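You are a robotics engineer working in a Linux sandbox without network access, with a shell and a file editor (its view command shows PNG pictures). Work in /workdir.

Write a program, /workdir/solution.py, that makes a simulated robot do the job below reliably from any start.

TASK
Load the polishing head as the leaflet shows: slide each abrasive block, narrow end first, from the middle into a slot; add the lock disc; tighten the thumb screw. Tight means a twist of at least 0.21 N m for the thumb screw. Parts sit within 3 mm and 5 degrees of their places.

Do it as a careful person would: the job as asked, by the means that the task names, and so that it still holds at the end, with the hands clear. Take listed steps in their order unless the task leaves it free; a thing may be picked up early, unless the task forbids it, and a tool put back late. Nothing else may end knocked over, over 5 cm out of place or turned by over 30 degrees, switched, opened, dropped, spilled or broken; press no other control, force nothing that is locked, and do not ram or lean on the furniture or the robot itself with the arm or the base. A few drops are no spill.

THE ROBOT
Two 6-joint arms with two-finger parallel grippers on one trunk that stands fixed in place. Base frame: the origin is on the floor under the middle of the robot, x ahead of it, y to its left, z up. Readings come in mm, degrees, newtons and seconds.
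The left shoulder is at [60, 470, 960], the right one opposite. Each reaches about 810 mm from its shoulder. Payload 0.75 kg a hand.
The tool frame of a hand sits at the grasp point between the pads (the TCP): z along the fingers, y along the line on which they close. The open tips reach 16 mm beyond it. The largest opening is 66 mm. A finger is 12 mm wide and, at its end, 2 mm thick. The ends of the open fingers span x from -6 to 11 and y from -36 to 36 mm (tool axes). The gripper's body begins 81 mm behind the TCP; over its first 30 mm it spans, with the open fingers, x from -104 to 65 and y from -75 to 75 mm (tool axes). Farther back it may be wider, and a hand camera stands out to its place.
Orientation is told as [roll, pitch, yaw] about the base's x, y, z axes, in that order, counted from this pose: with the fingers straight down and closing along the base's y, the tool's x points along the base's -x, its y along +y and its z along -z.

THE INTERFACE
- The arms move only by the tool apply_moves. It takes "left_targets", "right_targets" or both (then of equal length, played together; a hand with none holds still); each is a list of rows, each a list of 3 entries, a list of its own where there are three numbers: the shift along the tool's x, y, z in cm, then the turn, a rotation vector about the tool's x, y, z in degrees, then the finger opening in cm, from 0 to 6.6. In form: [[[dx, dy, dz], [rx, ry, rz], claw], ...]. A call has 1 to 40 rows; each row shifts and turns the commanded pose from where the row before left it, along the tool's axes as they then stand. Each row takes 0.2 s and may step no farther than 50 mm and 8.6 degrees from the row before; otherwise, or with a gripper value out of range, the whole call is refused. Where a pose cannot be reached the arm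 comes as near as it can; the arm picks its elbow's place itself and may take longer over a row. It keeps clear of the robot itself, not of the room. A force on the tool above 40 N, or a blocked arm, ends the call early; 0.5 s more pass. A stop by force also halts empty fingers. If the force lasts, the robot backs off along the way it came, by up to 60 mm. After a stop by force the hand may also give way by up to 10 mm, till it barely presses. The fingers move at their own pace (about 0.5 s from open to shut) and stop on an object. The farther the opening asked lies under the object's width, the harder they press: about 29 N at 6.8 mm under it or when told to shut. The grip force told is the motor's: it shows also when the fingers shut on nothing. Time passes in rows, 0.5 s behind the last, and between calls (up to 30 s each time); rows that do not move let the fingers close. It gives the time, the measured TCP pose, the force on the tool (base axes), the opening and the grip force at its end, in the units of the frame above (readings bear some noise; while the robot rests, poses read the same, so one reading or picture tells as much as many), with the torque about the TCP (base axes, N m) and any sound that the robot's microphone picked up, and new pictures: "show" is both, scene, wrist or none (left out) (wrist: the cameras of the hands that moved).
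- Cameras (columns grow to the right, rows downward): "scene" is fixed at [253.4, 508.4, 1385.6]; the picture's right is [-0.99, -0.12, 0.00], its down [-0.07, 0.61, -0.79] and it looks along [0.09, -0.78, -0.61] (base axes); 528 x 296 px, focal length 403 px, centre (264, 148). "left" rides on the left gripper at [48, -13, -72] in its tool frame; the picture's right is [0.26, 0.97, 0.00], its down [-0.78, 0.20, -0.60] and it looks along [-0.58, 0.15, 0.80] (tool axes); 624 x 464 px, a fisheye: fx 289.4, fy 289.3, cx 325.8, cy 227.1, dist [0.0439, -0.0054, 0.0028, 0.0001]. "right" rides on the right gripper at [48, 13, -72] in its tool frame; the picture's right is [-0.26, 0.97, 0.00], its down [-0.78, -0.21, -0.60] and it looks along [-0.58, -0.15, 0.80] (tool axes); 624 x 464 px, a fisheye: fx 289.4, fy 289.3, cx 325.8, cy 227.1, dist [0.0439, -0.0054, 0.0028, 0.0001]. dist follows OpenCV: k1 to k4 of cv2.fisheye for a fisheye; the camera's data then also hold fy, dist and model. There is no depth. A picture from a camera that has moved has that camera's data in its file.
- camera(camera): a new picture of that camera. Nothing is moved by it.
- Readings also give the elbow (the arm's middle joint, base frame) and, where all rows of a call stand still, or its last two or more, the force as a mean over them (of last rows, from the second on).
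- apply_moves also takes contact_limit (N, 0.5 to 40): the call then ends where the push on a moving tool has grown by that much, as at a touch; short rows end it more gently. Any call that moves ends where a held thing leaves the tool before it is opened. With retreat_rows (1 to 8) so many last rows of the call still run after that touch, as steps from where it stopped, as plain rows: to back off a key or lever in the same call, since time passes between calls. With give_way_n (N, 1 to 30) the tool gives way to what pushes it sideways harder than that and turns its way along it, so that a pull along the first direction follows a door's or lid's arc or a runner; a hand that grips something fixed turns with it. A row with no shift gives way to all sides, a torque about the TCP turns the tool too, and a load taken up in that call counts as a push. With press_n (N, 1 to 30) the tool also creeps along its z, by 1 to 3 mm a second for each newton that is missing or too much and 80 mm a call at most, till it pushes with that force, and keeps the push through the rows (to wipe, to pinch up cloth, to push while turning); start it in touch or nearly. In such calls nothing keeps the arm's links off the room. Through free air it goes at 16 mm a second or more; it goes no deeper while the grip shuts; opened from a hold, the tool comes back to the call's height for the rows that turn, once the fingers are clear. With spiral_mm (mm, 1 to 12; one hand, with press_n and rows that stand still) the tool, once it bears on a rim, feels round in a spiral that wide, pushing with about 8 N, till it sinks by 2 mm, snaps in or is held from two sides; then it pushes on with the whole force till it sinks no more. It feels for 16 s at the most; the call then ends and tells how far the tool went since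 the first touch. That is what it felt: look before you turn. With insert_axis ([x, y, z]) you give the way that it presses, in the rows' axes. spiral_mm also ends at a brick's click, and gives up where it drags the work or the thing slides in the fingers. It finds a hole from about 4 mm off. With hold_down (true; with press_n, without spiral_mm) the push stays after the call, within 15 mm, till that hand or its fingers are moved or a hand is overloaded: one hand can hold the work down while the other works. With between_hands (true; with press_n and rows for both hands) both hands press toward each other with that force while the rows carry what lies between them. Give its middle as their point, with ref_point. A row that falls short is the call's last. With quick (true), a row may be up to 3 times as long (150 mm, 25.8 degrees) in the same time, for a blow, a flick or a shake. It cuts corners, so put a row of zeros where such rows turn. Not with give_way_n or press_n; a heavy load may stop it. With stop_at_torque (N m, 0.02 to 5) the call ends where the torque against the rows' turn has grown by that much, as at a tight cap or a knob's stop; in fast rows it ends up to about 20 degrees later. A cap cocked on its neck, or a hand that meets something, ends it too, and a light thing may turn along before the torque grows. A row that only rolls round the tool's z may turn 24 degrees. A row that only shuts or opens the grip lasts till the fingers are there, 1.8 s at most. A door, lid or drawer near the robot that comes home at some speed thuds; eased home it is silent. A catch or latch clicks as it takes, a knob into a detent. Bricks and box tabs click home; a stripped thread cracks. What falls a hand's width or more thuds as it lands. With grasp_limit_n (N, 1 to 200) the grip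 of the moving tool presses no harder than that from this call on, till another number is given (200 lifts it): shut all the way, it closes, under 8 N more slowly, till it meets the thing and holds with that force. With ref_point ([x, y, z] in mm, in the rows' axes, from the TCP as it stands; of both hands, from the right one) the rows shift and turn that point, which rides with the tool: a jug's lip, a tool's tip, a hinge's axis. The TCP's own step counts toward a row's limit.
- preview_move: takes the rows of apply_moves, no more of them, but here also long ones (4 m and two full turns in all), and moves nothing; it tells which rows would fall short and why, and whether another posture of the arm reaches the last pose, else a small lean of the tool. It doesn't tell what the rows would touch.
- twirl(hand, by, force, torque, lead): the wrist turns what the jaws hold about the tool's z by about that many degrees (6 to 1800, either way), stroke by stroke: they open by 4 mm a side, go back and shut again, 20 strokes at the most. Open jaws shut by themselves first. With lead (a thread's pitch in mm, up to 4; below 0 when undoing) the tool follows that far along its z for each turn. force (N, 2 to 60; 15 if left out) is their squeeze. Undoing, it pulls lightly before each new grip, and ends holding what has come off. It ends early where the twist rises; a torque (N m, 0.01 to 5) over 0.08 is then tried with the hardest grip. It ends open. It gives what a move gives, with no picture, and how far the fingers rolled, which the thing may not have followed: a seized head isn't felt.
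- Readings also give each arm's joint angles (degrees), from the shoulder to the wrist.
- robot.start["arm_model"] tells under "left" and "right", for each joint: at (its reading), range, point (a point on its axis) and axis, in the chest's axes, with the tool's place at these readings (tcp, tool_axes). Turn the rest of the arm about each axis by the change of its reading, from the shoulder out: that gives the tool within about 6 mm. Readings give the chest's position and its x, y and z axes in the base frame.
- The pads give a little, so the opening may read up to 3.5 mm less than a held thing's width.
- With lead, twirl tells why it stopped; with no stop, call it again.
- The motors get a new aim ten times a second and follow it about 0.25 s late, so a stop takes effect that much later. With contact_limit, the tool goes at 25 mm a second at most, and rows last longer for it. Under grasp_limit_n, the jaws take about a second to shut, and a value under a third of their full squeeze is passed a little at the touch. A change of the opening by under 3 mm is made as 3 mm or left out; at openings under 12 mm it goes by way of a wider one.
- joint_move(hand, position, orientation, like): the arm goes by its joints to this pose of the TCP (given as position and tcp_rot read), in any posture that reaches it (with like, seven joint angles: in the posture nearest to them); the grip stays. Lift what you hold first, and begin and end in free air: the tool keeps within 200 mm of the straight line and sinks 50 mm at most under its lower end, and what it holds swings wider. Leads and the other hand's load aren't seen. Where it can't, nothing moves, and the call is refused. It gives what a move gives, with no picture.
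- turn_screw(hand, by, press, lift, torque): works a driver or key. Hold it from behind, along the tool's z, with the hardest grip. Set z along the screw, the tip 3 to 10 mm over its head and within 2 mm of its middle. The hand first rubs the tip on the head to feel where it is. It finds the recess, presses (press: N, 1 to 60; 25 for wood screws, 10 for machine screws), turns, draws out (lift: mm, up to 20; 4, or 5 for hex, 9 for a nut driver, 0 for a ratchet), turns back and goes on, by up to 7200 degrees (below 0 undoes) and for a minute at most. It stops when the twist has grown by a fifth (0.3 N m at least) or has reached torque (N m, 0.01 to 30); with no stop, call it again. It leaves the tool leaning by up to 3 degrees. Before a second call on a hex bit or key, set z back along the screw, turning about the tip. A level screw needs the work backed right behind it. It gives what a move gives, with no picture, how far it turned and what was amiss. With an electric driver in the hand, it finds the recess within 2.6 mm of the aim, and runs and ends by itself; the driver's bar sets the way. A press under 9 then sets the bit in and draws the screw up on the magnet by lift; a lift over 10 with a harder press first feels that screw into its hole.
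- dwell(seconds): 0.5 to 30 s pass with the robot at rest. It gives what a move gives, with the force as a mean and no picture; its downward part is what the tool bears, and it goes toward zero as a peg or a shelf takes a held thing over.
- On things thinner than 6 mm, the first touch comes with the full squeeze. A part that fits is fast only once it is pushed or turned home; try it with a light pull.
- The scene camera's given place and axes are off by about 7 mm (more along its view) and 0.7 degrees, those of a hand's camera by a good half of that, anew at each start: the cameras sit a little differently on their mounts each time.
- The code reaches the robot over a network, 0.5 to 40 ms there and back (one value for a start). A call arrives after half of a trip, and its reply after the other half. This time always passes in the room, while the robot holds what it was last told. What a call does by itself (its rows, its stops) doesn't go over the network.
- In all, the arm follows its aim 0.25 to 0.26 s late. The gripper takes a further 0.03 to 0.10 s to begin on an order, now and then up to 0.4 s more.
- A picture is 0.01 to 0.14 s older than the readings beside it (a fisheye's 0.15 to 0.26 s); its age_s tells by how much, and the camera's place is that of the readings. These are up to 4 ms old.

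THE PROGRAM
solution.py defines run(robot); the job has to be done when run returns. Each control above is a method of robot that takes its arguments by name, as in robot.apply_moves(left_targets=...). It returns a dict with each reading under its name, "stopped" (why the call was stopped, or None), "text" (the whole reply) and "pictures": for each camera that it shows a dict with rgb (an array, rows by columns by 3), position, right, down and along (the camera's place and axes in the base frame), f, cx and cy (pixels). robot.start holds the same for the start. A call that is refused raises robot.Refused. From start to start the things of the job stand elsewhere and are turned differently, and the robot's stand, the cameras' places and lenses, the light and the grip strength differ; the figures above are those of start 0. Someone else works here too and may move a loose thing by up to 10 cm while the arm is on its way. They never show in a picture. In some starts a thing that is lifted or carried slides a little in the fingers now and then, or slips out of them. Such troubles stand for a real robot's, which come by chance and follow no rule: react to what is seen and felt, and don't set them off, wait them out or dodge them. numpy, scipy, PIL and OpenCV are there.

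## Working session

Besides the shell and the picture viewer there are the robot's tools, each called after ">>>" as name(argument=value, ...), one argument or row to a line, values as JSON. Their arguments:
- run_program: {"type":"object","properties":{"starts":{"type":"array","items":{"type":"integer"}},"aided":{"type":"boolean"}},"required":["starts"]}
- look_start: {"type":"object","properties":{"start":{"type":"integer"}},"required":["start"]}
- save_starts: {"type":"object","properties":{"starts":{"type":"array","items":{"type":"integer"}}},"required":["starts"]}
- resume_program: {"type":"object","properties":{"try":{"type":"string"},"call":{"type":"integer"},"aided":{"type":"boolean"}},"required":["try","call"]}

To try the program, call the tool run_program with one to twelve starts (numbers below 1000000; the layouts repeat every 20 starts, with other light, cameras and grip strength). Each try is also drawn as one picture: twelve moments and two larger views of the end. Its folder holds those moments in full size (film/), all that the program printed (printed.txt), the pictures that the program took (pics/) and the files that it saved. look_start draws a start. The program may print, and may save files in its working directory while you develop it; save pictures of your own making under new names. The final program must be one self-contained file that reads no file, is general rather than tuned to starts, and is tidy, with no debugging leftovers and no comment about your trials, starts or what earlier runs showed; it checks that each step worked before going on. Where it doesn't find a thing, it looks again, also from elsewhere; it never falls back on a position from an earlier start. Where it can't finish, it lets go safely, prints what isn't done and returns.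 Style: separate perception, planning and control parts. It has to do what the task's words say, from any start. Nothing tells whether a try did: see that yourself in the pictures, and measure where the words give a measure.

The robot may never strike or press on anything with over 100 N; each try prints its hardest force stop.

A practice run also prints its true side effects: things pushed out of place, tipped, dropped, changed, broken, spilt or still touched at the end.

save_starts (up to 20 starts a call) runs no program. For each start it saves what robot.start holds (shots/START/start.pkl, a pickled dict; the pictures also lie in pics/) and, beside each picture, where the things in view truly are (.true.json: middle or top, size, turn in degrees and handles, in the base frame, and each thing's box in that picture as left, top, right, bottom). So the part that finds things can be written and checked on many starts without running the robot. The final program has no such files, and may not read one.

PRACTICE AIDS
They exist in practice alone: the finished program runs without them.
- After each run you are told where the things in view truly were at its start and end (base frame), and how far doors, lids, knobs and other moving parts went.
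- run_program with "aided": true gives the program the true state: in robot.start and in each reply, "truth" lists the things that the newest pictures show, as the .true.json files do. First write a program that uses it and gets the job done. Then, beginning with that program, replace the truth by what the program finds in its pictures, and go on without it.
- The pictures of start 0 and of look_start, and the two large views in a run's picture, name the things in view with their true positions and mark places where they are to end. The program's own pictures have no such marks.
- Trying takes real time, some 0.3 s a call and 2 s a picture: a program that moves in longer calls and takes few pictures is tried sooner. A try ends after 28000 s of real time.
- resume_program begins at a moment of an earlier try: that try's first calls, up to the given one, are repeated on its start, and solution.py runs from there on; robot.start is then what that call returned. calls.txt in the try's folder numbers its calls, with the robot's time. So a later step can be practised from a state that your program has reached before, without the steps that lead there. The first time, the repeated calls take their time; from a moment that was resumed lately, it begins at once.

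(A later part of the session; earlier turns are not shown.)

```bash
cd /workdir; ls; wc -l src/*.py; cat dev/build.sh; cat dev/dbg.py
```

```text
dev
pics
runs
shots
solution.py
src
start0
   80 src/a_geometry.py
  173 src/b_shapes.py
   45 src/c_kinematics.py
  410 src/d_perception.py
  243 src/f_planning.py
  252 src/g_control.py
  484 src/h_job.py
 1687 total
#!/bin/bash
# usage: build.sh [extra files appended for development]
cd /workdir; cat src/[a-z]_*.py > dev/sol.py; cat dev/sol.py "$@" > solution.py

# ---- development only ----
import pickle, time
np.set_printoptions(suppress=True, linewidth=200, precision=2)
LOG = []; JOB = []; STATES = {}; PENDING = [None]
KN = {k.name: k for k in KINDS}
def dump(job):
    if job.scene is None: return None
    S = job.scene
    d = dict(filled=S.filled, working=job.working and job.working.hand, head=S.head, table=S.table, mounted=[(k.name, b) for k, b in S.mounted.items()],
             parts=[(p.kind.name, p.pose, p.lead) for p in S.parts], places=list(S.places), job={k: v for k, v in vars(job).items() if k in ('calibrated', 'tight', 'holder_home')})
    for a in (job.left, job.right):
        d[a.hand] = dict(offsets=a.offsets, mount=a.mount, opening=a.opening, ajar=a.ajar, friction=dict(vars(a.friction)), lens=dict(vars(a.lens)), command=a.command,
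                         load=a.load and (a.load.part.kind.name, a.load.pose, a.load.width))
    return pickle.dumps(d)
def restore(robot, blob):
    d = pickle.loads(blob)
    pics = robot.start.setdefault('pictures', {})
    for h in ('left', 'right'):
        if not pics.get(h): pics[h] = dict(f=289.4, fy=289.3, cx=325.8, cy=227.1, dist=[0, 0, 0, 0], rgb=np.ones((464, 624, 3), 'uint8'))
    job = Job(robot); S = job.scene = Scene(d['head']); job.planner = Planner(S); job.calibrated = True; vars(job).update(d.get('job', {}))
    S.table = d['table']; S.places = d['places']
    if 'job' in d:
        S.mounted = {KN[a]: b for a, b in d['mounted']}; S.parts = [Part(KN[a], b, c) for a, b, c in d['parts']]; S.filled = d['filled']
    else:
        S.filled = d.get('filled') or tuple(round(yaw_of(b)) % 360 for a, b in d['mounted'])
        for a, b, c in d['parts']:
            S.parts += [Part(KN[a], b, c)] if a in KN else [Part(HOLDERS, b), Part(SCREWS, b @ shift(z=28))]
    for a in (job.left, job.right):
        e = d[a.hand]; a.offsets, a.mount, a.opening, a.command = e['offsets'], e['mount'], e['opening'], e['command']; a.ajar = e.get('ajar', 60)
        vars(a.friction).update(e['friction']); vars(a.lens).update(e['lens'])
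        a.load = e['load'] and Load(Part(KN[e['load'][0]], np.eye(4)), *e['load'][1:])
        if d['working'] == a.hand: job.working = a
    return job
_init = Job.__init__
def _spy_init(self, robot):
    _init(self, robot); JOB[:] = [self]
Job.__init__ = _spy_init
class Spy:
    def __init__(s, robot):
        s._r = robot; s.n = 0; s.start = robot.start; s.Refused = robot.Refused; s.truth = robot.start.get('truth'); s.last = robot.start
    def __getattr__(s, name):
        f = getattr(s._r, name)
        def call(**kw):
            o = f(**kw); s.n += 1; s.last = o
            if o.get('truth'): s.truth = o['truth']
            if o.get('stopped'): print(f'  #{s.n} STOP', o['stopped'])
            for line in o['text'].splitlines():
                if line.startswith(('sound', 'heard', 'note')) or 'thud' in line or 'click' in line or 'crack' in line or 'short' in line: print(f'  #{s.n} TEXT', line[:200])
            LOG.append(('call', s.n, name, {k: v for k, v in kw.items() if 'targets' not in k}, {k: v for k, v in o.items() if k not in ('pictures', 'truth')}, list(o.get('pictures') or ())))
            if JOB: STATES[s.n - 1] = PENDING[0]
            return o
        def outer(**kw):
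            if JOB: PENDING[0] = dump(JOB[0])
            return call(**kw)
        return outer
_view = Arm.view
def _spy_view(self):
    v = _view(self); v.n = self.robot.n
    LOG.append(('view', self.robot.n, self.hand, v.tool, self.mount, self.width, self.reading, self.robot.truth))
    return v
Arm.view = _spy_view
_follow = Arm.follow
def _spy_follow(self, path, push=None, **kw):
    a = self.tool
    try: return _follow(self, path, push, **kw)
    finally:
        if len(path): LOG.append(('move', self.robot.n, self.hand, a, self.chain.forward(path[-1]), self.tool, push, dict(vars(self.friction))))
Arm.follow = _spy_follow
_see = Scene.see_head
def _spy_see(self, view, held=()):
    a = self.head; r = _see(self, view, held); LOG.append(('head', view.n, a, self.head, [f for f in FITS if f[2] > 20][-1:])); return r
FITS = []
_fit = View.fit
def _spy_fit(self, shape, *a, **k):
    f = _fit(self, shape, *a, **k); FITS[:] = [(round(f.score, 2), f.count, len(shape.solids))]; return f
View.fit = _spy_fit
Scene.see_head = _spy_see
_learn = Friction.learn
def _spy_learn(self, jacobian, trail, directions, travel):
    c = _learn(self, jacobian, trail, directions, travel)
    LOG.append(('learn', JOB[0].right.robot.n, 'right' if self is JOB[0].right.friction else 'left', jacobian, trail, directions, travel, c)); return c
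Friction.learn = _spy_learn
_run = run
def run(robot):
    import traceback
    spy = Spy(robot); t = time.process_time()
    try: globals().get('trial', _run)(spy)
    except Exception: print(traceback.format_exc()[-1200:])
    print('calls', spy.n, 'robot time', spy.last['time_s'], 'cpu', round(time.process_time() - t))
    STATES[spy.n] = dump(JOB[0]); pickle.dump(LOG, open('log.pkl', 'wb')); pickle.dump(STATES, open('states.pkl', 'wb'))
def note(*w):
    print(JOB[0].right.robot.n, ' '.join(str(x) for x in w)); LOG.append(('note', ' '.join(str(x) for x in w)))
_Setback_init = Setback.__init__
def _sb(self, *a): Exception.__init__(self, *a); note('!!', *a)
Setback.__init__ = _sb
```

```bash
cd /workdir; cat src/h_job.py
```

```text
# ======================================================================================
# The job
# ======================================================================================

def note(*words):
    pass


class Job:
    def __init__(self, robot):
        self.left, self.right = Arm(robot, "left"), Arm(robot, "right")
        self.scene = self.planner = None
        self.working = None
        self.calibrated = self.tight = False
        self.holder_home = None

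    # ---- moving and looking ----

    def use(self, arm):
        """Move the other arm out of the way."""
        other = self.left if arm is self.right else self.right
        if self.working is not arm:
            self.go(other, rest_pose(other))
            self.working = arm
            arm.send([], 1)

    def go(self, arm, goal):
        if self.planner:
            for leg in self.planner.route(arm, goal):
                arm.follow(leg)
        else:
            arm.line(goal, 35.0)

    def look_around(self, arm):
        view = arm.look()
        self.scene.see_parts(view, arm.held)
        return view

    def first_sight(self):
        """Look down from above the workspace until the head is seen."""
        arm = self.right
        self.use(arm)
        x, y, z = arm.chain.shoulder
        for ahead, across in ((340, 320), (420, 320), (300, 440), (420, 180), (260, 260)):
            self.go(arm, shift(x + ahead, y + across, z + 10) @ DOWN)
            pictures = [arm.picture, arm.snap()]
            arm.mount = find_mount(arm.lens, arm.hand, pictures, arm.width)
            fit = find_head(arm.view(), np.arange(z - 290, z - 100, 15))
            if fit:
                return fit.pose
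        raise Setback("the polishing head was not found")

    def get_bearings(self):
        """Look at the head from several sides with each arm, and calibrate the arms by it."""
        head = self.first_sight()
        self.scene = Scene(shift(*head[:3, 3]) @ turn("z", yaw_of(head)))
        self.planner = Planner(self.scene)
        arms, sightings = {arm.hand: arm for arm in (self.right, self.left)}, []
        for hand, arm in arms.items():
            self.use(arm)
            pictures = [arm.picture]
            for stance in ((190, 35, 25, 0), (140, 0, 20, 70), (190, -35, 25, 0), (150, 0, 10, -70), (115, 0, 0, 0),
                           (230, 0, 30, 0), (170, 20, 10, 30), (170, -20, 10, -30)):
                tool = viewpoint(arm, head[:3, 3], *stance)
                if tool is None or sum(sighting[0] == hand for sighting in sightings) == 5:
                    continue
                self.go(arm, tool)
                pictures.append(arm.snap())
                if arm.mount is None:
                    arm.mount = find_mount(arm.lens, hand, pictures, arm.width)
                view = arm.view()
                fit = find_head(view, head[2, 3] + np.array([-15, 0, 15]))
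                if fit:
                    sightings.append((hand, arm.reading, inv(view.camera) @ fit.pose))
            if sum(sighting[0] == hand for sighting in sightings) < 3:
                raise Setback(f"the {hand} camera did not see the head well enough")
        offsets, mounts, head = calibrate({hand: arm.chain for hand, arm in arms.items()},
                                          {hand: arm.mount for hand, arm in arms.items()}, sightings)
        for hand, arm in arms.items():
            arm.offsets, arm.mount = offsets[hand], mounts[hand]
        self.scene = Scene(head)
        self.planner = Planner(self.scene)
        self.calibrated = True
        note("calibrated", offsets, head[:3, 3], yaw_of(head))
        self.survey(self.all_found)

    def all_found(self):
        held = [arm.load.part for arm in (self.left, self.right) if arm.load]
        return all(sum(part.kind is kind for part in self.scene.parts + held) >= self.scene.loose(kind) for kind in KINDS)

    def survey(self, done):
        """Look round the head, in widening rounds, until done() says that enough has been seen."""
        rounds = [(200, bearing, 0) for bearing in (105, 150, 195, 240, 280)] + [(0, 0, 0)]
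        rounds += [(270, bearing, spin) for spin in (40, -40) for bearing in (280, 245, 210, 175, 140, 105, 80)]
        for radius, bearing, spin in rounds:
            if done():
                return True
            target = self.scene.head[:3, 3] + carry(turn("z", bearing), [radius, 0, -PLATE_HEIGHT])
            arm = self.left if target[1] > 0 else self.right
            tool = viewpoint(arm, target, 210, spin=spin)
            if tool is not None:
                self.use(arm)
                self.go(arm, tool)
                self.look_around(arm)
        return done()

    def look_at_head(self, arm):
        view = arm.look()
        if not self.scene.see_head(view, arm.held):
            raise Setback("the head is not in sight")
        return view

    def check_load(self, arm, view):
        """Measure anew how the hand holds its load."""
        load = arm.load
        if abs(arm.width - load.width) > 6:
            raise Setback(f"the {load.part.kind.name} has left the fingers")
        fit = find_held(view, load.part.kind.shape, load.pose, self.scene.bodies())
        note("  held", step_between(load.pose, inv(view.tool) @ fit.pose), round(fit.score, 2), fit.count, arm.width)
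        if fit.score > 0.35:
            load.pose = inv(view.tool) @ fit.pose

    def measure(self, arm):
        """Look at the head and the arm's load; returns the load's pose in the head's frame."""
        view = self.look_at_head(arm)
        if DISCS in self.scene.mounted:
            self.scene.see_mounted(view, DISCS, arm.held)
        self.check_load(arm, view)
        return inv(self.scene.head) @ arm.tool @ arm.load.pose

    def locate(self, part, view):
        """Where a part stands on the head, in the head's frame."""
        seen = fit_part(view, part.kind, part.pose, self.scene.bodies(part))
        if seen is None:
            raise Setback(f"the {part.kind.name} is not where it should be")
        part.update(seen)
        return inv(self.scene.head) @ part.pose

    # ---- handling ----

    def take(self, plan):
        """Look closely, and shut the fingers on the part. False if the scene is not as planned."""
        arm, part, grasp = plan.arm, plan.part, plan.grasp
        note("take", arm.hand, part.kind.name, part.pose[:3, 3], round(yaw_of(part.pose)), "lead", round(part.lead, 2),
             "spin", round(yaw_of(grasp.pose @ DOWN)), "lean", round(tilt_of(grasp.pose @ DOWN)), plan.spot is not None and plan.spot[:2, 3])
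        self.use(arm)
        self.go(arm, shift(z=HOVER) @ part.pose @ grasp.pose)
        arm.open(grasp.opening)
        for rise, within in ((HOVER, 15), (0, 5)):
            expected = part.pose
            view = self.look_around(arm) if rise else arm.look()
            seen = part in self.scene.parts and fit_part(view, part.kind, part.pose, self.scene.bodies(part))
            if seen:
                part.update(seen)
            moved = step_between(expected, part.pose)
            note("  seen", bool(seen), moved, round(part.lead, 2))
            if not seen or norm(moved) > within or self.planner.cost(arm, grasp, part.pose, part, -1) == np.inf:
                if not rise:
                    arm.line(shift(z=HOVER) @ arm.tool)
                if not seen:
                    self.planner.failed.append(grasp)
                return False
            arm.line(part.pose @ grasp.pose, 15.0)
            arm.settle(part.pose @ grasp.pose, 1.5 if rise else 0.9)
        arm.shut()
        held = inv(arm.tool) @ part.pose
        note("  shut", arm.width, step_between(inv(grasp.pose), held))
        if abs(arm.width - grasp.width) > 5:
            self.planner.failed.append(grasp)
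            raise Setback(f"the fingers did not shut on the {part.kind.name}")
        self.scene.parts.remove(part)
        self.planner.failed.clear()
        arm.friction.doubt_load()
        arm.load = Load(part, shift(y=-carry(held, grasp.pose[:3, 3])[1]) @ held, arm.width)
        return True

    def release(self, arm):
        """Let go of the load where it is, and lift the hand clear. Returns the part."""
        part = arm.load.part
        part.pose = arm.tool @ arm.load.pose
        arm.relax()
        arm.load = None
        arm.open()
        arm.friction.doubt_load()
        self.scene.parts.append(part)
        arm.line(shift(z=HOVER) @ arm.tool, 15.0)
        return part

    def set_down(self, arm, spot):
        """Stand the held part on the table, and see that it is there."""
        self.go(arm, shift(z=20) @ spot @ inv(arm.load.pose))
        self.check_load(arm, self.look_around(arm))
        goal = spot @ inv(arm.load.pose)
        if arm.slack(goal) < -1.5 or self.planner.clearance(goal, arm.width, load=arm.load) < -5:
            raise Setback("the place on the table cannot be used")
        arm.line(goal, 6.0, push=(0, 0, -4))
        note("  down", step_between(goal, arm.tool))
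        self.release(arm).pose = spot
        self.look_around(arm)

    def put_aside(self, arm):
        """Stand the held part on any free spot, so that it can be taken anew."""
        spots = self.planner.free_spots(arm.load.part, [arm, self.right])[:40:2]
        spot = self.planner.handiest(arm, [pose for spot in spots for pose in any_way_round(spot, 30)])
        if spot is None:
            raise Setback("no place was found for the held part")
        self.set_down(arm, spot)

    def fetch(self, kind, takers, goals):
        """Get a part of a kind into a taker's hand; returns the arm and the handiest of the goals on the head."""
        scene, planner = self.scene, self.planner
        for _ in range(10):
            arm, poses = self.working, [scene.head @ goal for goal in goals]
            if arm.load:
                pose = planner.handiest(arm, poses) if arm in takers and arm.load.part.kind is kind else None
                if pose is not None:
                    return arm, inv(scene.head) @ pose
                self.put_aside(arm)
            if not self.survey(lambda: scene.of_kind(kind)):
                raise Setback(f"no {kind.name} was found")
            parts = list(filter(scene.is_on_plate, scene.of_kind(kind))) or scene.of_kind(kind)
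            plan = planner.fetch((self.left, self.right), takers, parts, poses)
            if plan is None and kind is SCREWS:
                plan = self.borrow_holder(parts[0], poses)
            if plan is None:
                raise Setback(f"no {kind.name} is within reach")
            if self.take(plan) and plan.spot is not None:
                self.set_down(plan.arm, plan.spot)
        raise Setback(f"no {kind.name} could be taken")

    def borrow_holder(self, screw, goals):
        """Plan for bringing the screw over in its holder, or None."""
        for holder in self.scene.of_kind(HOLDERS):
            if apart(holder.pose, screw.pose) < 5:
                self.scene.parts.remove(screw)
                if self.holder_home is None:
                    self.holder_home = holder.pose
                return self.planner.bring_holder(self.left, self.right, holder, goals)
        return None

    def tool_for(self, arm, place):
        """The tool's pose that puts the arm's load at a place in the head's frame."""
        tool = self.scene.head @ place @ inv(arm.load.pose)
        if arm.slack(tool) < -2.5:
            raise Setback("the part lies in the fingers so that its place is out of reach")
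        return tool

    def hover(self, arm, place, height):
        """Carry the load to above a place on the head, and look."""
        self.go(arm, self.tool_for(arm, shift(z=height) @ place))
        note("  above", step_between(place, self.measure(arm)))

    def align(self, arm, place, across, upward=2.0, turned=2.0):
        """Bring the load to a place in the head's frame, by sight. Less is asked for at each further try."""
        for leeway in (1, 1, 1.2, 1.5, 2):
            goal = self.tool_for(arm, place)
            arm.line(goal, 8.0)
            arm.settle(goal, 0.7 * across * leeway)
            miss = step_between(place, self.measure(arm))
            note("  aligned", miss)
            if max(norm(miss[:2]) / across, abs(miss[2]) / upward, norm(miss[3:]) / turned) < leeway:
                return
        raise Setback("the part could not be lined up")

    # ---- the blocks ----

    def load_block(self):
        angle = next(angle for angle in slot_angles(self.scene.head) if angle not in self.scene.filled)
        for block, slot in product(self.scene.of_kind(BLOCKS), range(0, 360, 60)):
            if slot not in self.scene.filled and stands_before(inv(self.scene.head) @ block.pose, slot):
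                return self.slide_home(block, slot)
        return self.slide_home(self.place_block(angle), angle)

    def place_block(self, angle):
        """Stand a block in the middle of the head, with its narrow end toward a slot."""
        arm, place = self.fetch(BLOCKS, [self.right], [in_slot(angle, SLIDE_START)])
        self.hover(arm, place, 35)
        self.align(arm, shift(z=4) @ place, 1.8, 3, 3)
        arm.line(self.tool_for(arm, shift(z=-1.5) @ place), 3.0, push=(0, 0, 0))
        note("  down", step_between(place, inv(self.scene.head) @ arm.tool @ arm.load.pose))
        block = self.release(arm)
        block.pose, block.lead = self.scene.head @ place, 1.0
        return block

    def slide_home(self, block, angle):
        """Push a block that stands before or in its slot up to the stop."""
        arm = self.right
        radius = apart(block.pose, self.scene.head)
        pushes = self.planner.suited(arm, PUSHES, [self.scene.head @ in_slot(angle, r)
                                                   for r in (radius - 5, SEAT_RADIUS + 3)], block, max)
        if not pushes:
            raise Setback("the slot is out of reach")
        push = pushes[0][1]
        note("  push", pushes[0][0], step_between(np.eye(4), push.pose @ DOWN))

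        def tool_at(radius, height=0.0):
            return self.scene.head @ in_slot(angle, radius, height) @ push.pose

        self.use(arm)
        self.go(arm, tool_at(radius - 5, 35))
        arm.open(push.opening)
        for beyond in (3, 6, 9, None):
            seen = self.locate(block, self.look_at_head(arm))
            radius = (turn("z", -angle) @ seen)[0, 3]
            note("  block", step_between(in_slot(angle, SEAT_RADIUS), seen))
            if beyond is None or not stands_before(seen, angle) or radius > SEAT_RADIUS - 1:
                break
            arm.line(tool_at(radius - 5, 2), 12.0)
            arm.settle(tool_at(radius - 5, 2), 1.5)
            arm.line(tool_at(SEAT_RADIUS + beyond, -1), 5.0, push=(0, 0, 0))
            note("  pushed", step_between(in_slot(angle, SEAT_RADIUS), inv(self.scene.head) @ arm.tool @ inv(push.pose)), arm.reply["right_force"])
            block.pose = self.scene.head @ in_slot(angle, SEAT_RADIUS - 1)
            arm.line(tool_at(SEAT_RADIUS - 6), 5.0)
            arm.line(tool_at(SEAT_RADIUS - 6, 35), 12.0)
        if not stands_before(seen, angle) or radius < SEAT_RADIUS - 1.5:
            raise Setback("the block did not slide home")
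        self.scene.parts.remove(block)
        self.scene.filled += (angle,)

    # ---- the disc and the screw ----

    def add_disc(self):
        arm, place = self.fetch(DISCS, [self.right], any_way_round(np.eye(4)))
        self.hover(arm, place, 60)
        for height, across in ((44, 1.3), (10, 1.0), (0.5, 0.7)):
            self.align(arm, shift(z=height) @ place, across, 1.5)
        disc = self.release(arm)
        seen = self.locate(disc, self.look_at_head(arm))
        note("  disc", step_between(place, seen))
        if norm(seen[:2, 3]) > 3 or seen[2, 3] > 2:
            raise Setback("the disc does not lie flat between the blocks")
        self.scene.parts.remove(disc)
        self.scene.mounted[DISCS] = seen

    def add_screw(self):
        """Stand the screw in the disc's hole."""
        scene = self.scene
        arm, place = self.fetch(SCREWS, [self.left, self.right], any_way_round(shift(z=SHANK_LENGTH + 6), 10))
        place = shift(z=-6) @ place

        def over_disc(height, aside=(0, 0)):
            return shift(*scene.mounted[DISCS][:2, 3] + aside, height) @ place

        self.hover(arm, place, HUB_HEIGHT + 30)
        for aside in ((0, 0), (0, 0), *circle(1.6, 6)):
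            self.align(arm, over_disc(HUB_HEIGHT + 4, aside), 1.2, turned=2.5)
            arm.line(self.tool_for(arm, over_disc(5, aside)), 4.0, push=(0, 0, 0))
            tip = self.measure(arm)[2, 3] - SHANK_LENGTH
            note("  tip", tip)
            if tip < HUB_HEIGHT - 4:
                break
        else:
            raise Setback("the screw did not go into the disc's hole")
        arm.line(self.tool_for(arm, shift(z=-5) @ place), 4.0, push=(0, 0, 0))
        note("  down", step_between(place, self.measure(arm)))
        screw = self.release(arm)
        screw.pose = scene.head @ over_disc(0)
        seen = self.locate(screw, self.look_at_head(arm))
        note("  screw", step_between(place, seen))
        if norm(seen[:2, 3]) > 4.5 or seen[2, 3] > SHANK_LENGTH + 3:
            raise Setback("the screw does not stand in the disc's hole")
        scene.parts.remove(screw)
        scene.mounted[SCREWS] = seen

    def tighten(self):
        """Turn the knob clockwise, stroke by stroke, until the wrist feels it tight."""
        arm, scene = self.right, self.scene

        def knob():
            x, y, z = scene.head[:3, 3]
            return shift(x, y, z + scene.mounted[SCREWS][2, 3]) @ turn("z", bearing_of(arm, scene.head[:3, 3]))

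        def see_knob():
            if not scene.see_mounted(self.look_at_head(arm), SCREWS):
                raise Setback("the screw is not in its place")
            note("  knob", scene.mounted[SCREWS][:3, 3])
            return scene.mounted[SCREWS][2, 3]

        grasp, half = self.planner.stroke(arm, knob())
        if grasp is None:
            raise Setback("the knob is out of reach")
        self.use(arm)
        self.go(arm, shift(z=HOVER) @ knob() @ turn("z", half) @ grasp.pose)
        arm.open(grasp.opening)
        wrist = Wrist(arm, grasp)
        wrist.feel_friction()
        wrist.roll(-wrist.rolled)
        see_knob()
        arm.line(knob() @ turn("z", half) @ grasp.pose, 10.0)
        for _ in range(1500 // half):
            see_knob()
            arm.settle(knob() @ turn("z", half) @ grasp.pose, 1.0)
            wrist.stroke(2 * half)
            arm.open()
            if wrist.hardest > Wrist.ENOUGH:
                break
            wrist.roll(-wrist.rolled)
        arm.line(shift(z=HOVER) @ arm.tool, 15.0)
        if wrist.hardest < Wrist.ENOUGH or see_knob() > HUB_HEIGHT + 2.5:
            raise Setback("the screw did not come tight on the disc")
        self.tight = True

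    def return_holder(self):
        scene, home, arm = self.scene, self.holder_home, self.left
        if not self.survey(lambda: arm.load or scene.of_kind(HOLDERS)):
            raise Setback("the screw holder was not found")
        if not arm.load:
            holder = min(scene.of_kind(HOLDERS), key=lambda part: apart(part.pose, home))
            if apart(holder.pose, home) < 12 and abs(wrap(yaw_of(holder.pose) - yaw_of(home))) < 10:
                self.holder_home = None
                return
            suited = self.planner.suited(arm, GRASPS[HOLDERS], [home], holder)
            grasp = self.planner.best(arm, suited, holder.pose, holder)[1]
            if grasp is None or not self.take(Plan(arm, holder, grasp)):
                raise Setback("the screw holder could not be taken")
        self.set_down(arm, home)

    # ---- the whole ----

    def open_steps(self):
        """What is still to do, in order: a description and a method for each step."""
        if not self.calibrated:
            return [("finding the head, and all that follows", self.get_bearings)]
        scene = self.scene
        steps = [("sliding a block into its slot", self.load_block)] * scene.loose(BLOCKS)
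        steps += [("adding the lock disc", self.add_disc)] * scene.loose(DISCS)
        steps += [("setting in the thumb screw", self.add_screw)] * scene.loose(SCREWS)
        steps += [("tightening the thumb screw", self.tighten)] * (not self.tight)
        return steps + [("putting the screw holder back", self.return_holder)] * (self.holder_home is not None)

    def come_clear(self):
        """Open an empty hand, and lift it above the parts."""
        arm = self.working
        arm.send([], 3)
        if arm.load and abs(arm.width - arm.load.width) > 6:
            arm.load = None
            arm.friction.doubt_load()
        if not arm.load:
            arm.open()
        if self.calibrated:
            arm.line(shift(z=max(0.0, self.scene.table + 120 - arm.tool[2, 3])) @ arm.tool, 12.0)

    def recover(self, setbacks):
        """Come clear after so many setbacks in a row, and see how things stand."""
        self.come_clear()
        if not self.calibrated:
            return
        arm = self.working
        self.look_around(arm)
        if arm.load and setbacks % 2 == 0:
            self.put_aside(arm)
        if not arm.load:
            self.survey(self.all_found)

    def work(self):
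        setbacks = 0
        for _ in range(40):
            if setbacks > 6 or not self.open_steps():
                break
            try:
                if setbacks:
                    self.recover(setbacks)
                self.open_steps()[0][1]()
                setbacks = 0
            except Setback as setback:
                print(f"Setback: {setback}")
                setbacks += 1

    def withdraw(self):
        """Set down what is still held, and take the hands away."""
        arm = self.working
        for step in (self.come_clear, lambda: arm.load and self.put_aside(arm), lambda: self.go(arm, rest_pose(arm))):
            try:
                step()
            except Setback as setback:
                print(f"Setback: {setback}")


def run(robot):
    job = Job(robot)
    job.work()
    job.withdraw()
    for description, _ in job.open_steps():
        print(f"Not done: {description}")
```

```bash
cd /workdir; cat src/a_geometry.py src/b_shapes.py src/c_kinematics.py
```

```text
"""Load the polishing head: six abrasive blocks, the lock disc, the thumb screw.

The right arm does the assembly. The left arm brings over what the right one cannot reach.
Both find everything with their hand cameras, by fitting models of the parts to edges.

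Lengths are in mm and angles in degrees. A pose is a 4x4 matrix, in the base frame unless its
name says otherwise. A part's own frame has its origin under its middle and z up. The tool
frame used here has the axes of the TCP and its origin between the fingertips.
"""
from dataclasses import dataclass
from functools import lru_cache
from itertools import product

import cv2
import numpy as np
from scipy.optimize import least_squares
from scipy.spatial.transform import Rotation

# ======================================================================================
# Geometry
# ======================================================================================

inv = np.linalg.inv
norm = np.linalg.norm
DOWN = np.diag([-1.0, 1.0, -1.0, 1.0])


def shift(x=0.0, y=0.0, z=0.0):
    pose = np.eye(4)
    pose[:3, 3] = x, y, z
    return pose


def turn(axis, angle):
    i, j = {"x": (1, 2), "y": (2, 0), "z": (0, 1)}[axis]
    pose = np.eye(4)
    pose[i, i] = pose[j, j] = np.cos(np.radians(angle))
    pose[j, i] = np.sin(np.radians(angle))
    pose[i, j] = -pose[j, i]
    return pose


def nudge(step):
    """Pose from a shift and a rotation vector."""
    pose = shift(*step[:3])
    pose[:3, :3] = Rotation.from_rotvec(np.array(step[3:], float), degrees=True).as_matrix()
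    return pose


def step_between(a, b):
    """Shift and rotation vector that lead from pose a to pose b, in the axes of a."""
    pose = inv(a) @ b
    return np.r_[pose[:3, 3], Rotation.from_matrix(pose[:3, :3]).as_rotvec(degrees=True)]


def carry(pose, points):
    return np.asarray(points) @ pose[:3, :3].T + pose[:3, 3]


def unit(vectors):
    return vectors / (norm(vectors, axis=-1, keepdims=True) + 1e-12)


def wrap(angle, period=360.0):
    return (angle + period / 2) % period - period / 2


def yaw_of(pose):
    return np.degrees(np.arctan2(pose[1, 0], pose[0, 0]))


def tilt_of(pose):
    return np.degrees(np.arccos(np.clip(pose[2, 2], -1, 1)))


def apart(a, b):
    """Distance between two poses as seen from above."""
    return norm(a[:2, 3] - b[:2, 3])


# ======================================================================================
# Models of the parts and the hand
# ======================================================================================

LIGHT, DARK, SLATE, STEEL, GREEN, WARM, SHADED = range(7)
COLOURS = np.array([[0.5, 0, 0], [0, 0, 0], [0.2, 0, 0], [1.5, 0, 0],  # how bright, green and warm
                    [0.4, 3, 0], [0.5, 0, 3], [-0.5, 0, 3]])


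class Solid:
    """Convex body between two level polygons whose sides are parallel."""

    def __init__(self, outline, bottom, top, colour, top_outline=None, pose=np.eye(4)):
        low = np.array(outline, float)
        high = low if top_outline is None else np.array(top_outline, float)
        if cv2.contourArea(low.astype(np.float32), oriented=True) < 0:
            low, high = low[::-1], high[::-1]
        n = len(low)
        low, high = np.c_[low, np.full(n, bottom)], np.c_[high, np.full(n, top)]
        sides = unit(np.cross(np.roll(low, -1, 0) - low, high - low))
        self.colour = colour
        self.corners = carry(pose, np.vstack([low, high]))
        self.normals = np.vstack([sides, [0, 0, -1], [0, 0, 1]]) @ pose[:3, :3].T
        self.offsets = (self.corners @ self.normals.T).max(0)
        self.edges = [edge for i in range(n) for edge in (
            (i, (i + 1) % n, i, n), (n + i, n + (i + 1) % n, i, n + 1), (i, n + i, i, (i - 1) % n))]


class Shape:
    """Union of solids, with points sampled along their edges."""

    def __init__(self, solids, spacing=2.0):
        self.solids = solids
        self.normals = np.vstack([s.normals for s in solids])
        self.offsets = np.concatenate([s.offsets for s in solids])
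        self.starts = np.cumsum([0] + [len(s.normals) for s in solids[:-1]])
        self.colours = np.array([s.colour for s in solids])
        rows = []
        for solid in solids:
            for a, b, one, other in solid.edges:
                start, span = solid.corners[a], solid.corners[b] - solid.corners[a]
                count = round(norm(span) / spacing)
                rows += [(start + span * (i + 0.5) / count, unit(span), solid.normals[one],
                          solid.normals[other]) for i in range(count)]
        self.points, self.tangents, self.one_face, self.other_face = np.array(rows).swapaxes(0, 1)

    def cast(self, origin, rays):
        """Distance to, and colour of, the first solid along each ray."""
        slope = (self.normals @ rays.T).astype(np.float32) + 1e-9
        reach = (self.offsets - self.normals @ origin).astype(np.float32)[:, None] / slope
        enter = np.maximum.reduceat(np.where(slope < 0, reach, -np.inf), self.starts)
        leave = np.minimum.reduceat(np.where(slope < 0, np.inf, reach), self.starts)
        depth = np.where((0 < enter) & (enter < leave), enter, np.inf)
        return depth.min(0), self.colours[depth.argmin(0)]

    def distance(self, points):
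        """Lower bound of each point's distance to the shape; negative inside."""
        return np.maximum.reduceat(self.normals @ points.T - self.offsets[:, None], self.starts).min(0)


def circle(radius, corners):
    angles = np.linspace(0, 2 * np.pi, corners, endpoint=False)
    return radius * np.c_[np.cos(angles), np.sin(angles)]


def rectangle(x0, x1, y0, y1):
    return np.array([[x0, y0], [x1, y0], [x1, y1], [x0, y1]])


def octagon(x, y, corner):
    quarter = np.array([[x, y - corner], [x - corner, y]])
    return np.vstack([quarter, quarter[::-1] * [-1, 1], -quarter, quarter[::-1] * [1, -1]])


PLATE_HEIGHT = 44.0
PLATE_RADIUS = 100.0
RAIL_HEIGHT = 8.5
SEAT_RADIUS = 66.8
HUB_HEIGHT = 19.0
HOLDER_HEIGHT = 28.0
KNOB_HEIGHT = 17.0
SHANK_LENGTH = 24.4
FULL_OPENING = 66.0


def in_slot(angle, radius, height=0.0):
    return turn("z", angle) @ shift(radius, 0, height)


def block_solids(pose=np.eye(4)):
    """A block's narrow end points along x."""
    body = octagon(21, 11, 1)
    foot = [[-22, -17.8], [20, -15], [22, -13.6], [22, 13.6], [20, 15], [-22, 17.8]]
    return [Solid(body, 11.4, 39, GREEN, pose=pose), Solid(body, 39, 40, GREEN, octagon(20, 10, 0.414), pose),
            Solid(rectangle(-21.5, 21.5, -10.7, 10.7), 5.6, 11.4, DARK, pose=pose), Solid(foot, 0, 5.6, DARK, pose=pose)]


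@lru_cache
def head_shape(filled=()):
    """The head with blocks in the slots at these angles. Its frame lies on its plate, with x along a slot."""
    solids = [Solid(circle(PLATE_RADIUS, 48), -10, 0, LIGHT), Solid(circle(4.45, 12), -1, 0.05, DARK)]
    wall = np.array([[46.5, 18.8], [89.5, 16.0], [89.5, 22.8], [46.5, 24.7]])
    lip = np.array([[46.5, 16.25], [55.5, 12.0], [89.5, 12.0], [89.5, 22.8], [46.5, 24.7]])
    for angle in range(0, 360, 60):
        slot = turn("z", angle)
        solids.append(Solid(rectangle(89.5, 93.5, -15, 15), 0, RAIL_HEIGHT, DARK, pose=slot))
        for side in (1, -1):
            solids.append(Solid(wall * [1, side], 0, 5.8, DARK, pose=slot))
            solids.append(Solid(lip * [1, side], 5.8, RAIL_HEIGHT, DARK, pose=slot))
    for angle in filled:
        solids += block_solids(in_slot(angle, SEAT_RADIUS))
    return Shape(solids, 4.0)


def finger_shape(opening):
    """Envelope of both fingers in the tool frame."""
    solids = []
    for side in ([1, 1], [1, -1]):
        def section(x0, x1, y0, y1):
            return rectangle(x0, x1, opening / 2 + y0, opening / 2 + y1) * side
        solids.append(Solid(section(-23, 15.5, 4, 24), -48, 0.5, DARK,
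                            top_outline=section(-5.5, 5.5, 0, 3)))
        solids.append(Solid(section(-40, 27, -4, 34), -84, -46, DARK,
                            top_outline=section(-23, 24, 1, 26)))
    return Shape(solids, 8.0)


def finger_edges(opening):
    """Points and tangents of the finger edges that a hand camera sees against the background."""
    points, tangents = [], []
    for side in (1, -1):
        y = side * opening / 2
        far, near = (-4.88, y, 0), (4.88, y + side * 2.35, 0)
        for start, run, stations, sense in ((far, (-0.359, side * 0.0995, -1), range(2, 60, 2), 1),
                                            (far, (1, 0, 0), range(1, 10), -1),
                                            (near, (0.203, side * 0.428, -1), range(2, 48, 2), -1)):
            points += [start + np.multiply(run, s) for s in stations]
            tangents += [np.multiply(run, side * sense)] * len(stations)
    return np.array(points), unit(np.array(tangents))


HEAD = head_shape()
BLOCK = Shape(block_solids(), 1.5)
DISC = Shape([Solid(circle(42.5, 64), 3.2, 7.1, SHADED), Solid(circle(42.5, 64), 7.1, 7.2, WARM),
              Solid(circle(16, 32), 7.2, HUB_HEIGHT - 0.1, SHADED),
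              Solid(circle(16, 32), HUB_HEIGHT - 0.1, HUB_HEIGHT, WARM),
              Solid(circle(4.3, 12), HUB_HEIGHT - 0.1, HUB_HEIGHT + 0.02, DARK)])
HOLDER = Shape([Solid(rectangle(-25, 25, -25, 25), 0, HOLDER_HEIGHT - 0.1, SHADED),
                Solid(rectangle(-25, 25, -25, 25), HOLDER_HEIGHT - 0.1, HOLDER_HEIGHT, WARM)])
SCREW = Shape([Solid(circle(15.7, 32), 1.5, KNOB_HEIGHT - 1.5, DARK), Solid(circle(15, 32), 0, KNOB_HEIGHT - 0.1, DARK),
               Solid(circle(15, 32), KNOB_HEIGHT - 0.1, KNOB_HEIGHT, SLATE),
               Solid(circle(4, 20), 0.8 - SHANK_LENGTH, 0, STEEL),
               Solid(circle(3.2, 20), -SHANK_LENGTH, 0.8 - SHANK_LENGTH, STEEL, circle(4, 20))], 1.2)


@dataclass(frozen=True, eq=False)
class Kind:
    """A kind of loose part. The first solid of its shape is the coloured one."""
    name: str
    shape: Shape
    tone: tuple      # greenness and warmth, and how far they may be off
    period: float    # turn after which its coloured solid looks the same; 0 if it is round
    radius: float
    count: int = 1


BLOCKS = Kind("abrasive block", BLOCK, (0.5, -0.05, 0.3), 180, 28, 6)
DISCS = Kind("lock disc", DISC, (0.34, 0.6, 0.25), 0, 43)
HOLDERS = Kind("screw holder", HOLDER, (0.0, 0.5, 0.22), 90, 35)
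SCREWS = Kind("thumb screw", SCREW, (0.0, 0.0, 0.15), 0, 30)
KINDS = (BLOCKS, DISCS, HOLDERS, SCREWS)


# ======================================================================================
# Arm kinematics
# ======================================================================================

TCP_IN_TOOL = shift(-3.4, 0, -16.6)


class Chain:
    """Kinematics of one arm, for its six joints from the shoulder out."""

    AXES = "zyyzyz"
    LINKS = [shift(), shift(60, 0, 300), shift(z=300), shift(), shift(), shift(z=199.7) @ inv(TCP_IN_TOOL)]
    LOW = np.array([-170, -100, 27, -170, 12, -169])
    HIGH = np.array([170, 67.5, 170, 170, 121, 169])

    def __init__(self, hand):
        self.shoulder = np.array([60.0, 470.0 if hand == "left" else -470.0, 960.0])

    def frames(self, joints):
        frames = [shift(*self.shoulder)]
        for axis, angle, link in zip(self.AXES, joints, self.LINKS):
            frames.append(frames[-1] @ turn(axis, angle) @ link)
        return frames

    def forward(self, joints):
        return self.frames(joints)[-1]

    def jacobian(self, joints):
        """Motion of the tool about the base's origin for a degree of each joint."""
        frames = np.array(self.frames(joints)[:-1])
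        axes = np.array([frame[:3, "xyz".index(axis)] for frame, axis in zip(frames, self.AXES)])
        return np.c_[np.radians(np.cross(frames[:, :3, 3], axes)), axes].T

    def inverse(self, tool):
        """Joint angles with the elbow up; the arm is stretched where the pose is too far."""
        x, y, z = (tool @ inv(self.LINKS[-1]))[:3, 3] - self.shoulder
        upper, fore, kink = np.hypot(60, 300), 300.0, np.arctan2(60, 300)
        bend = np.arccos(np.clip((x * x + y * y + z * z - upper ** 2 - fore ** 2) / (2 * upper * fore), -1, 1))
        rise = np.arctan2(np.hypot(x, y), z) - np.arctan2(fore * np.sin(bend), upper + fore * np.cos(bend))
        arm = np.degrees([np.arctan2(y, x), rise - kink, bend + kink])
        w = (turn("z", arm[0]) @ turn("y", arm[1] + arm[2])).T @ tool
        wrist = np.arctan2(w[1, 2], w[0, 2]), np.arccos(np.clip(w[2, 2], -1, 1)), np.arctan2(w[2, 1], -w[2, 0])
        return np.r_[arm, np.degrees(wrist)]
```

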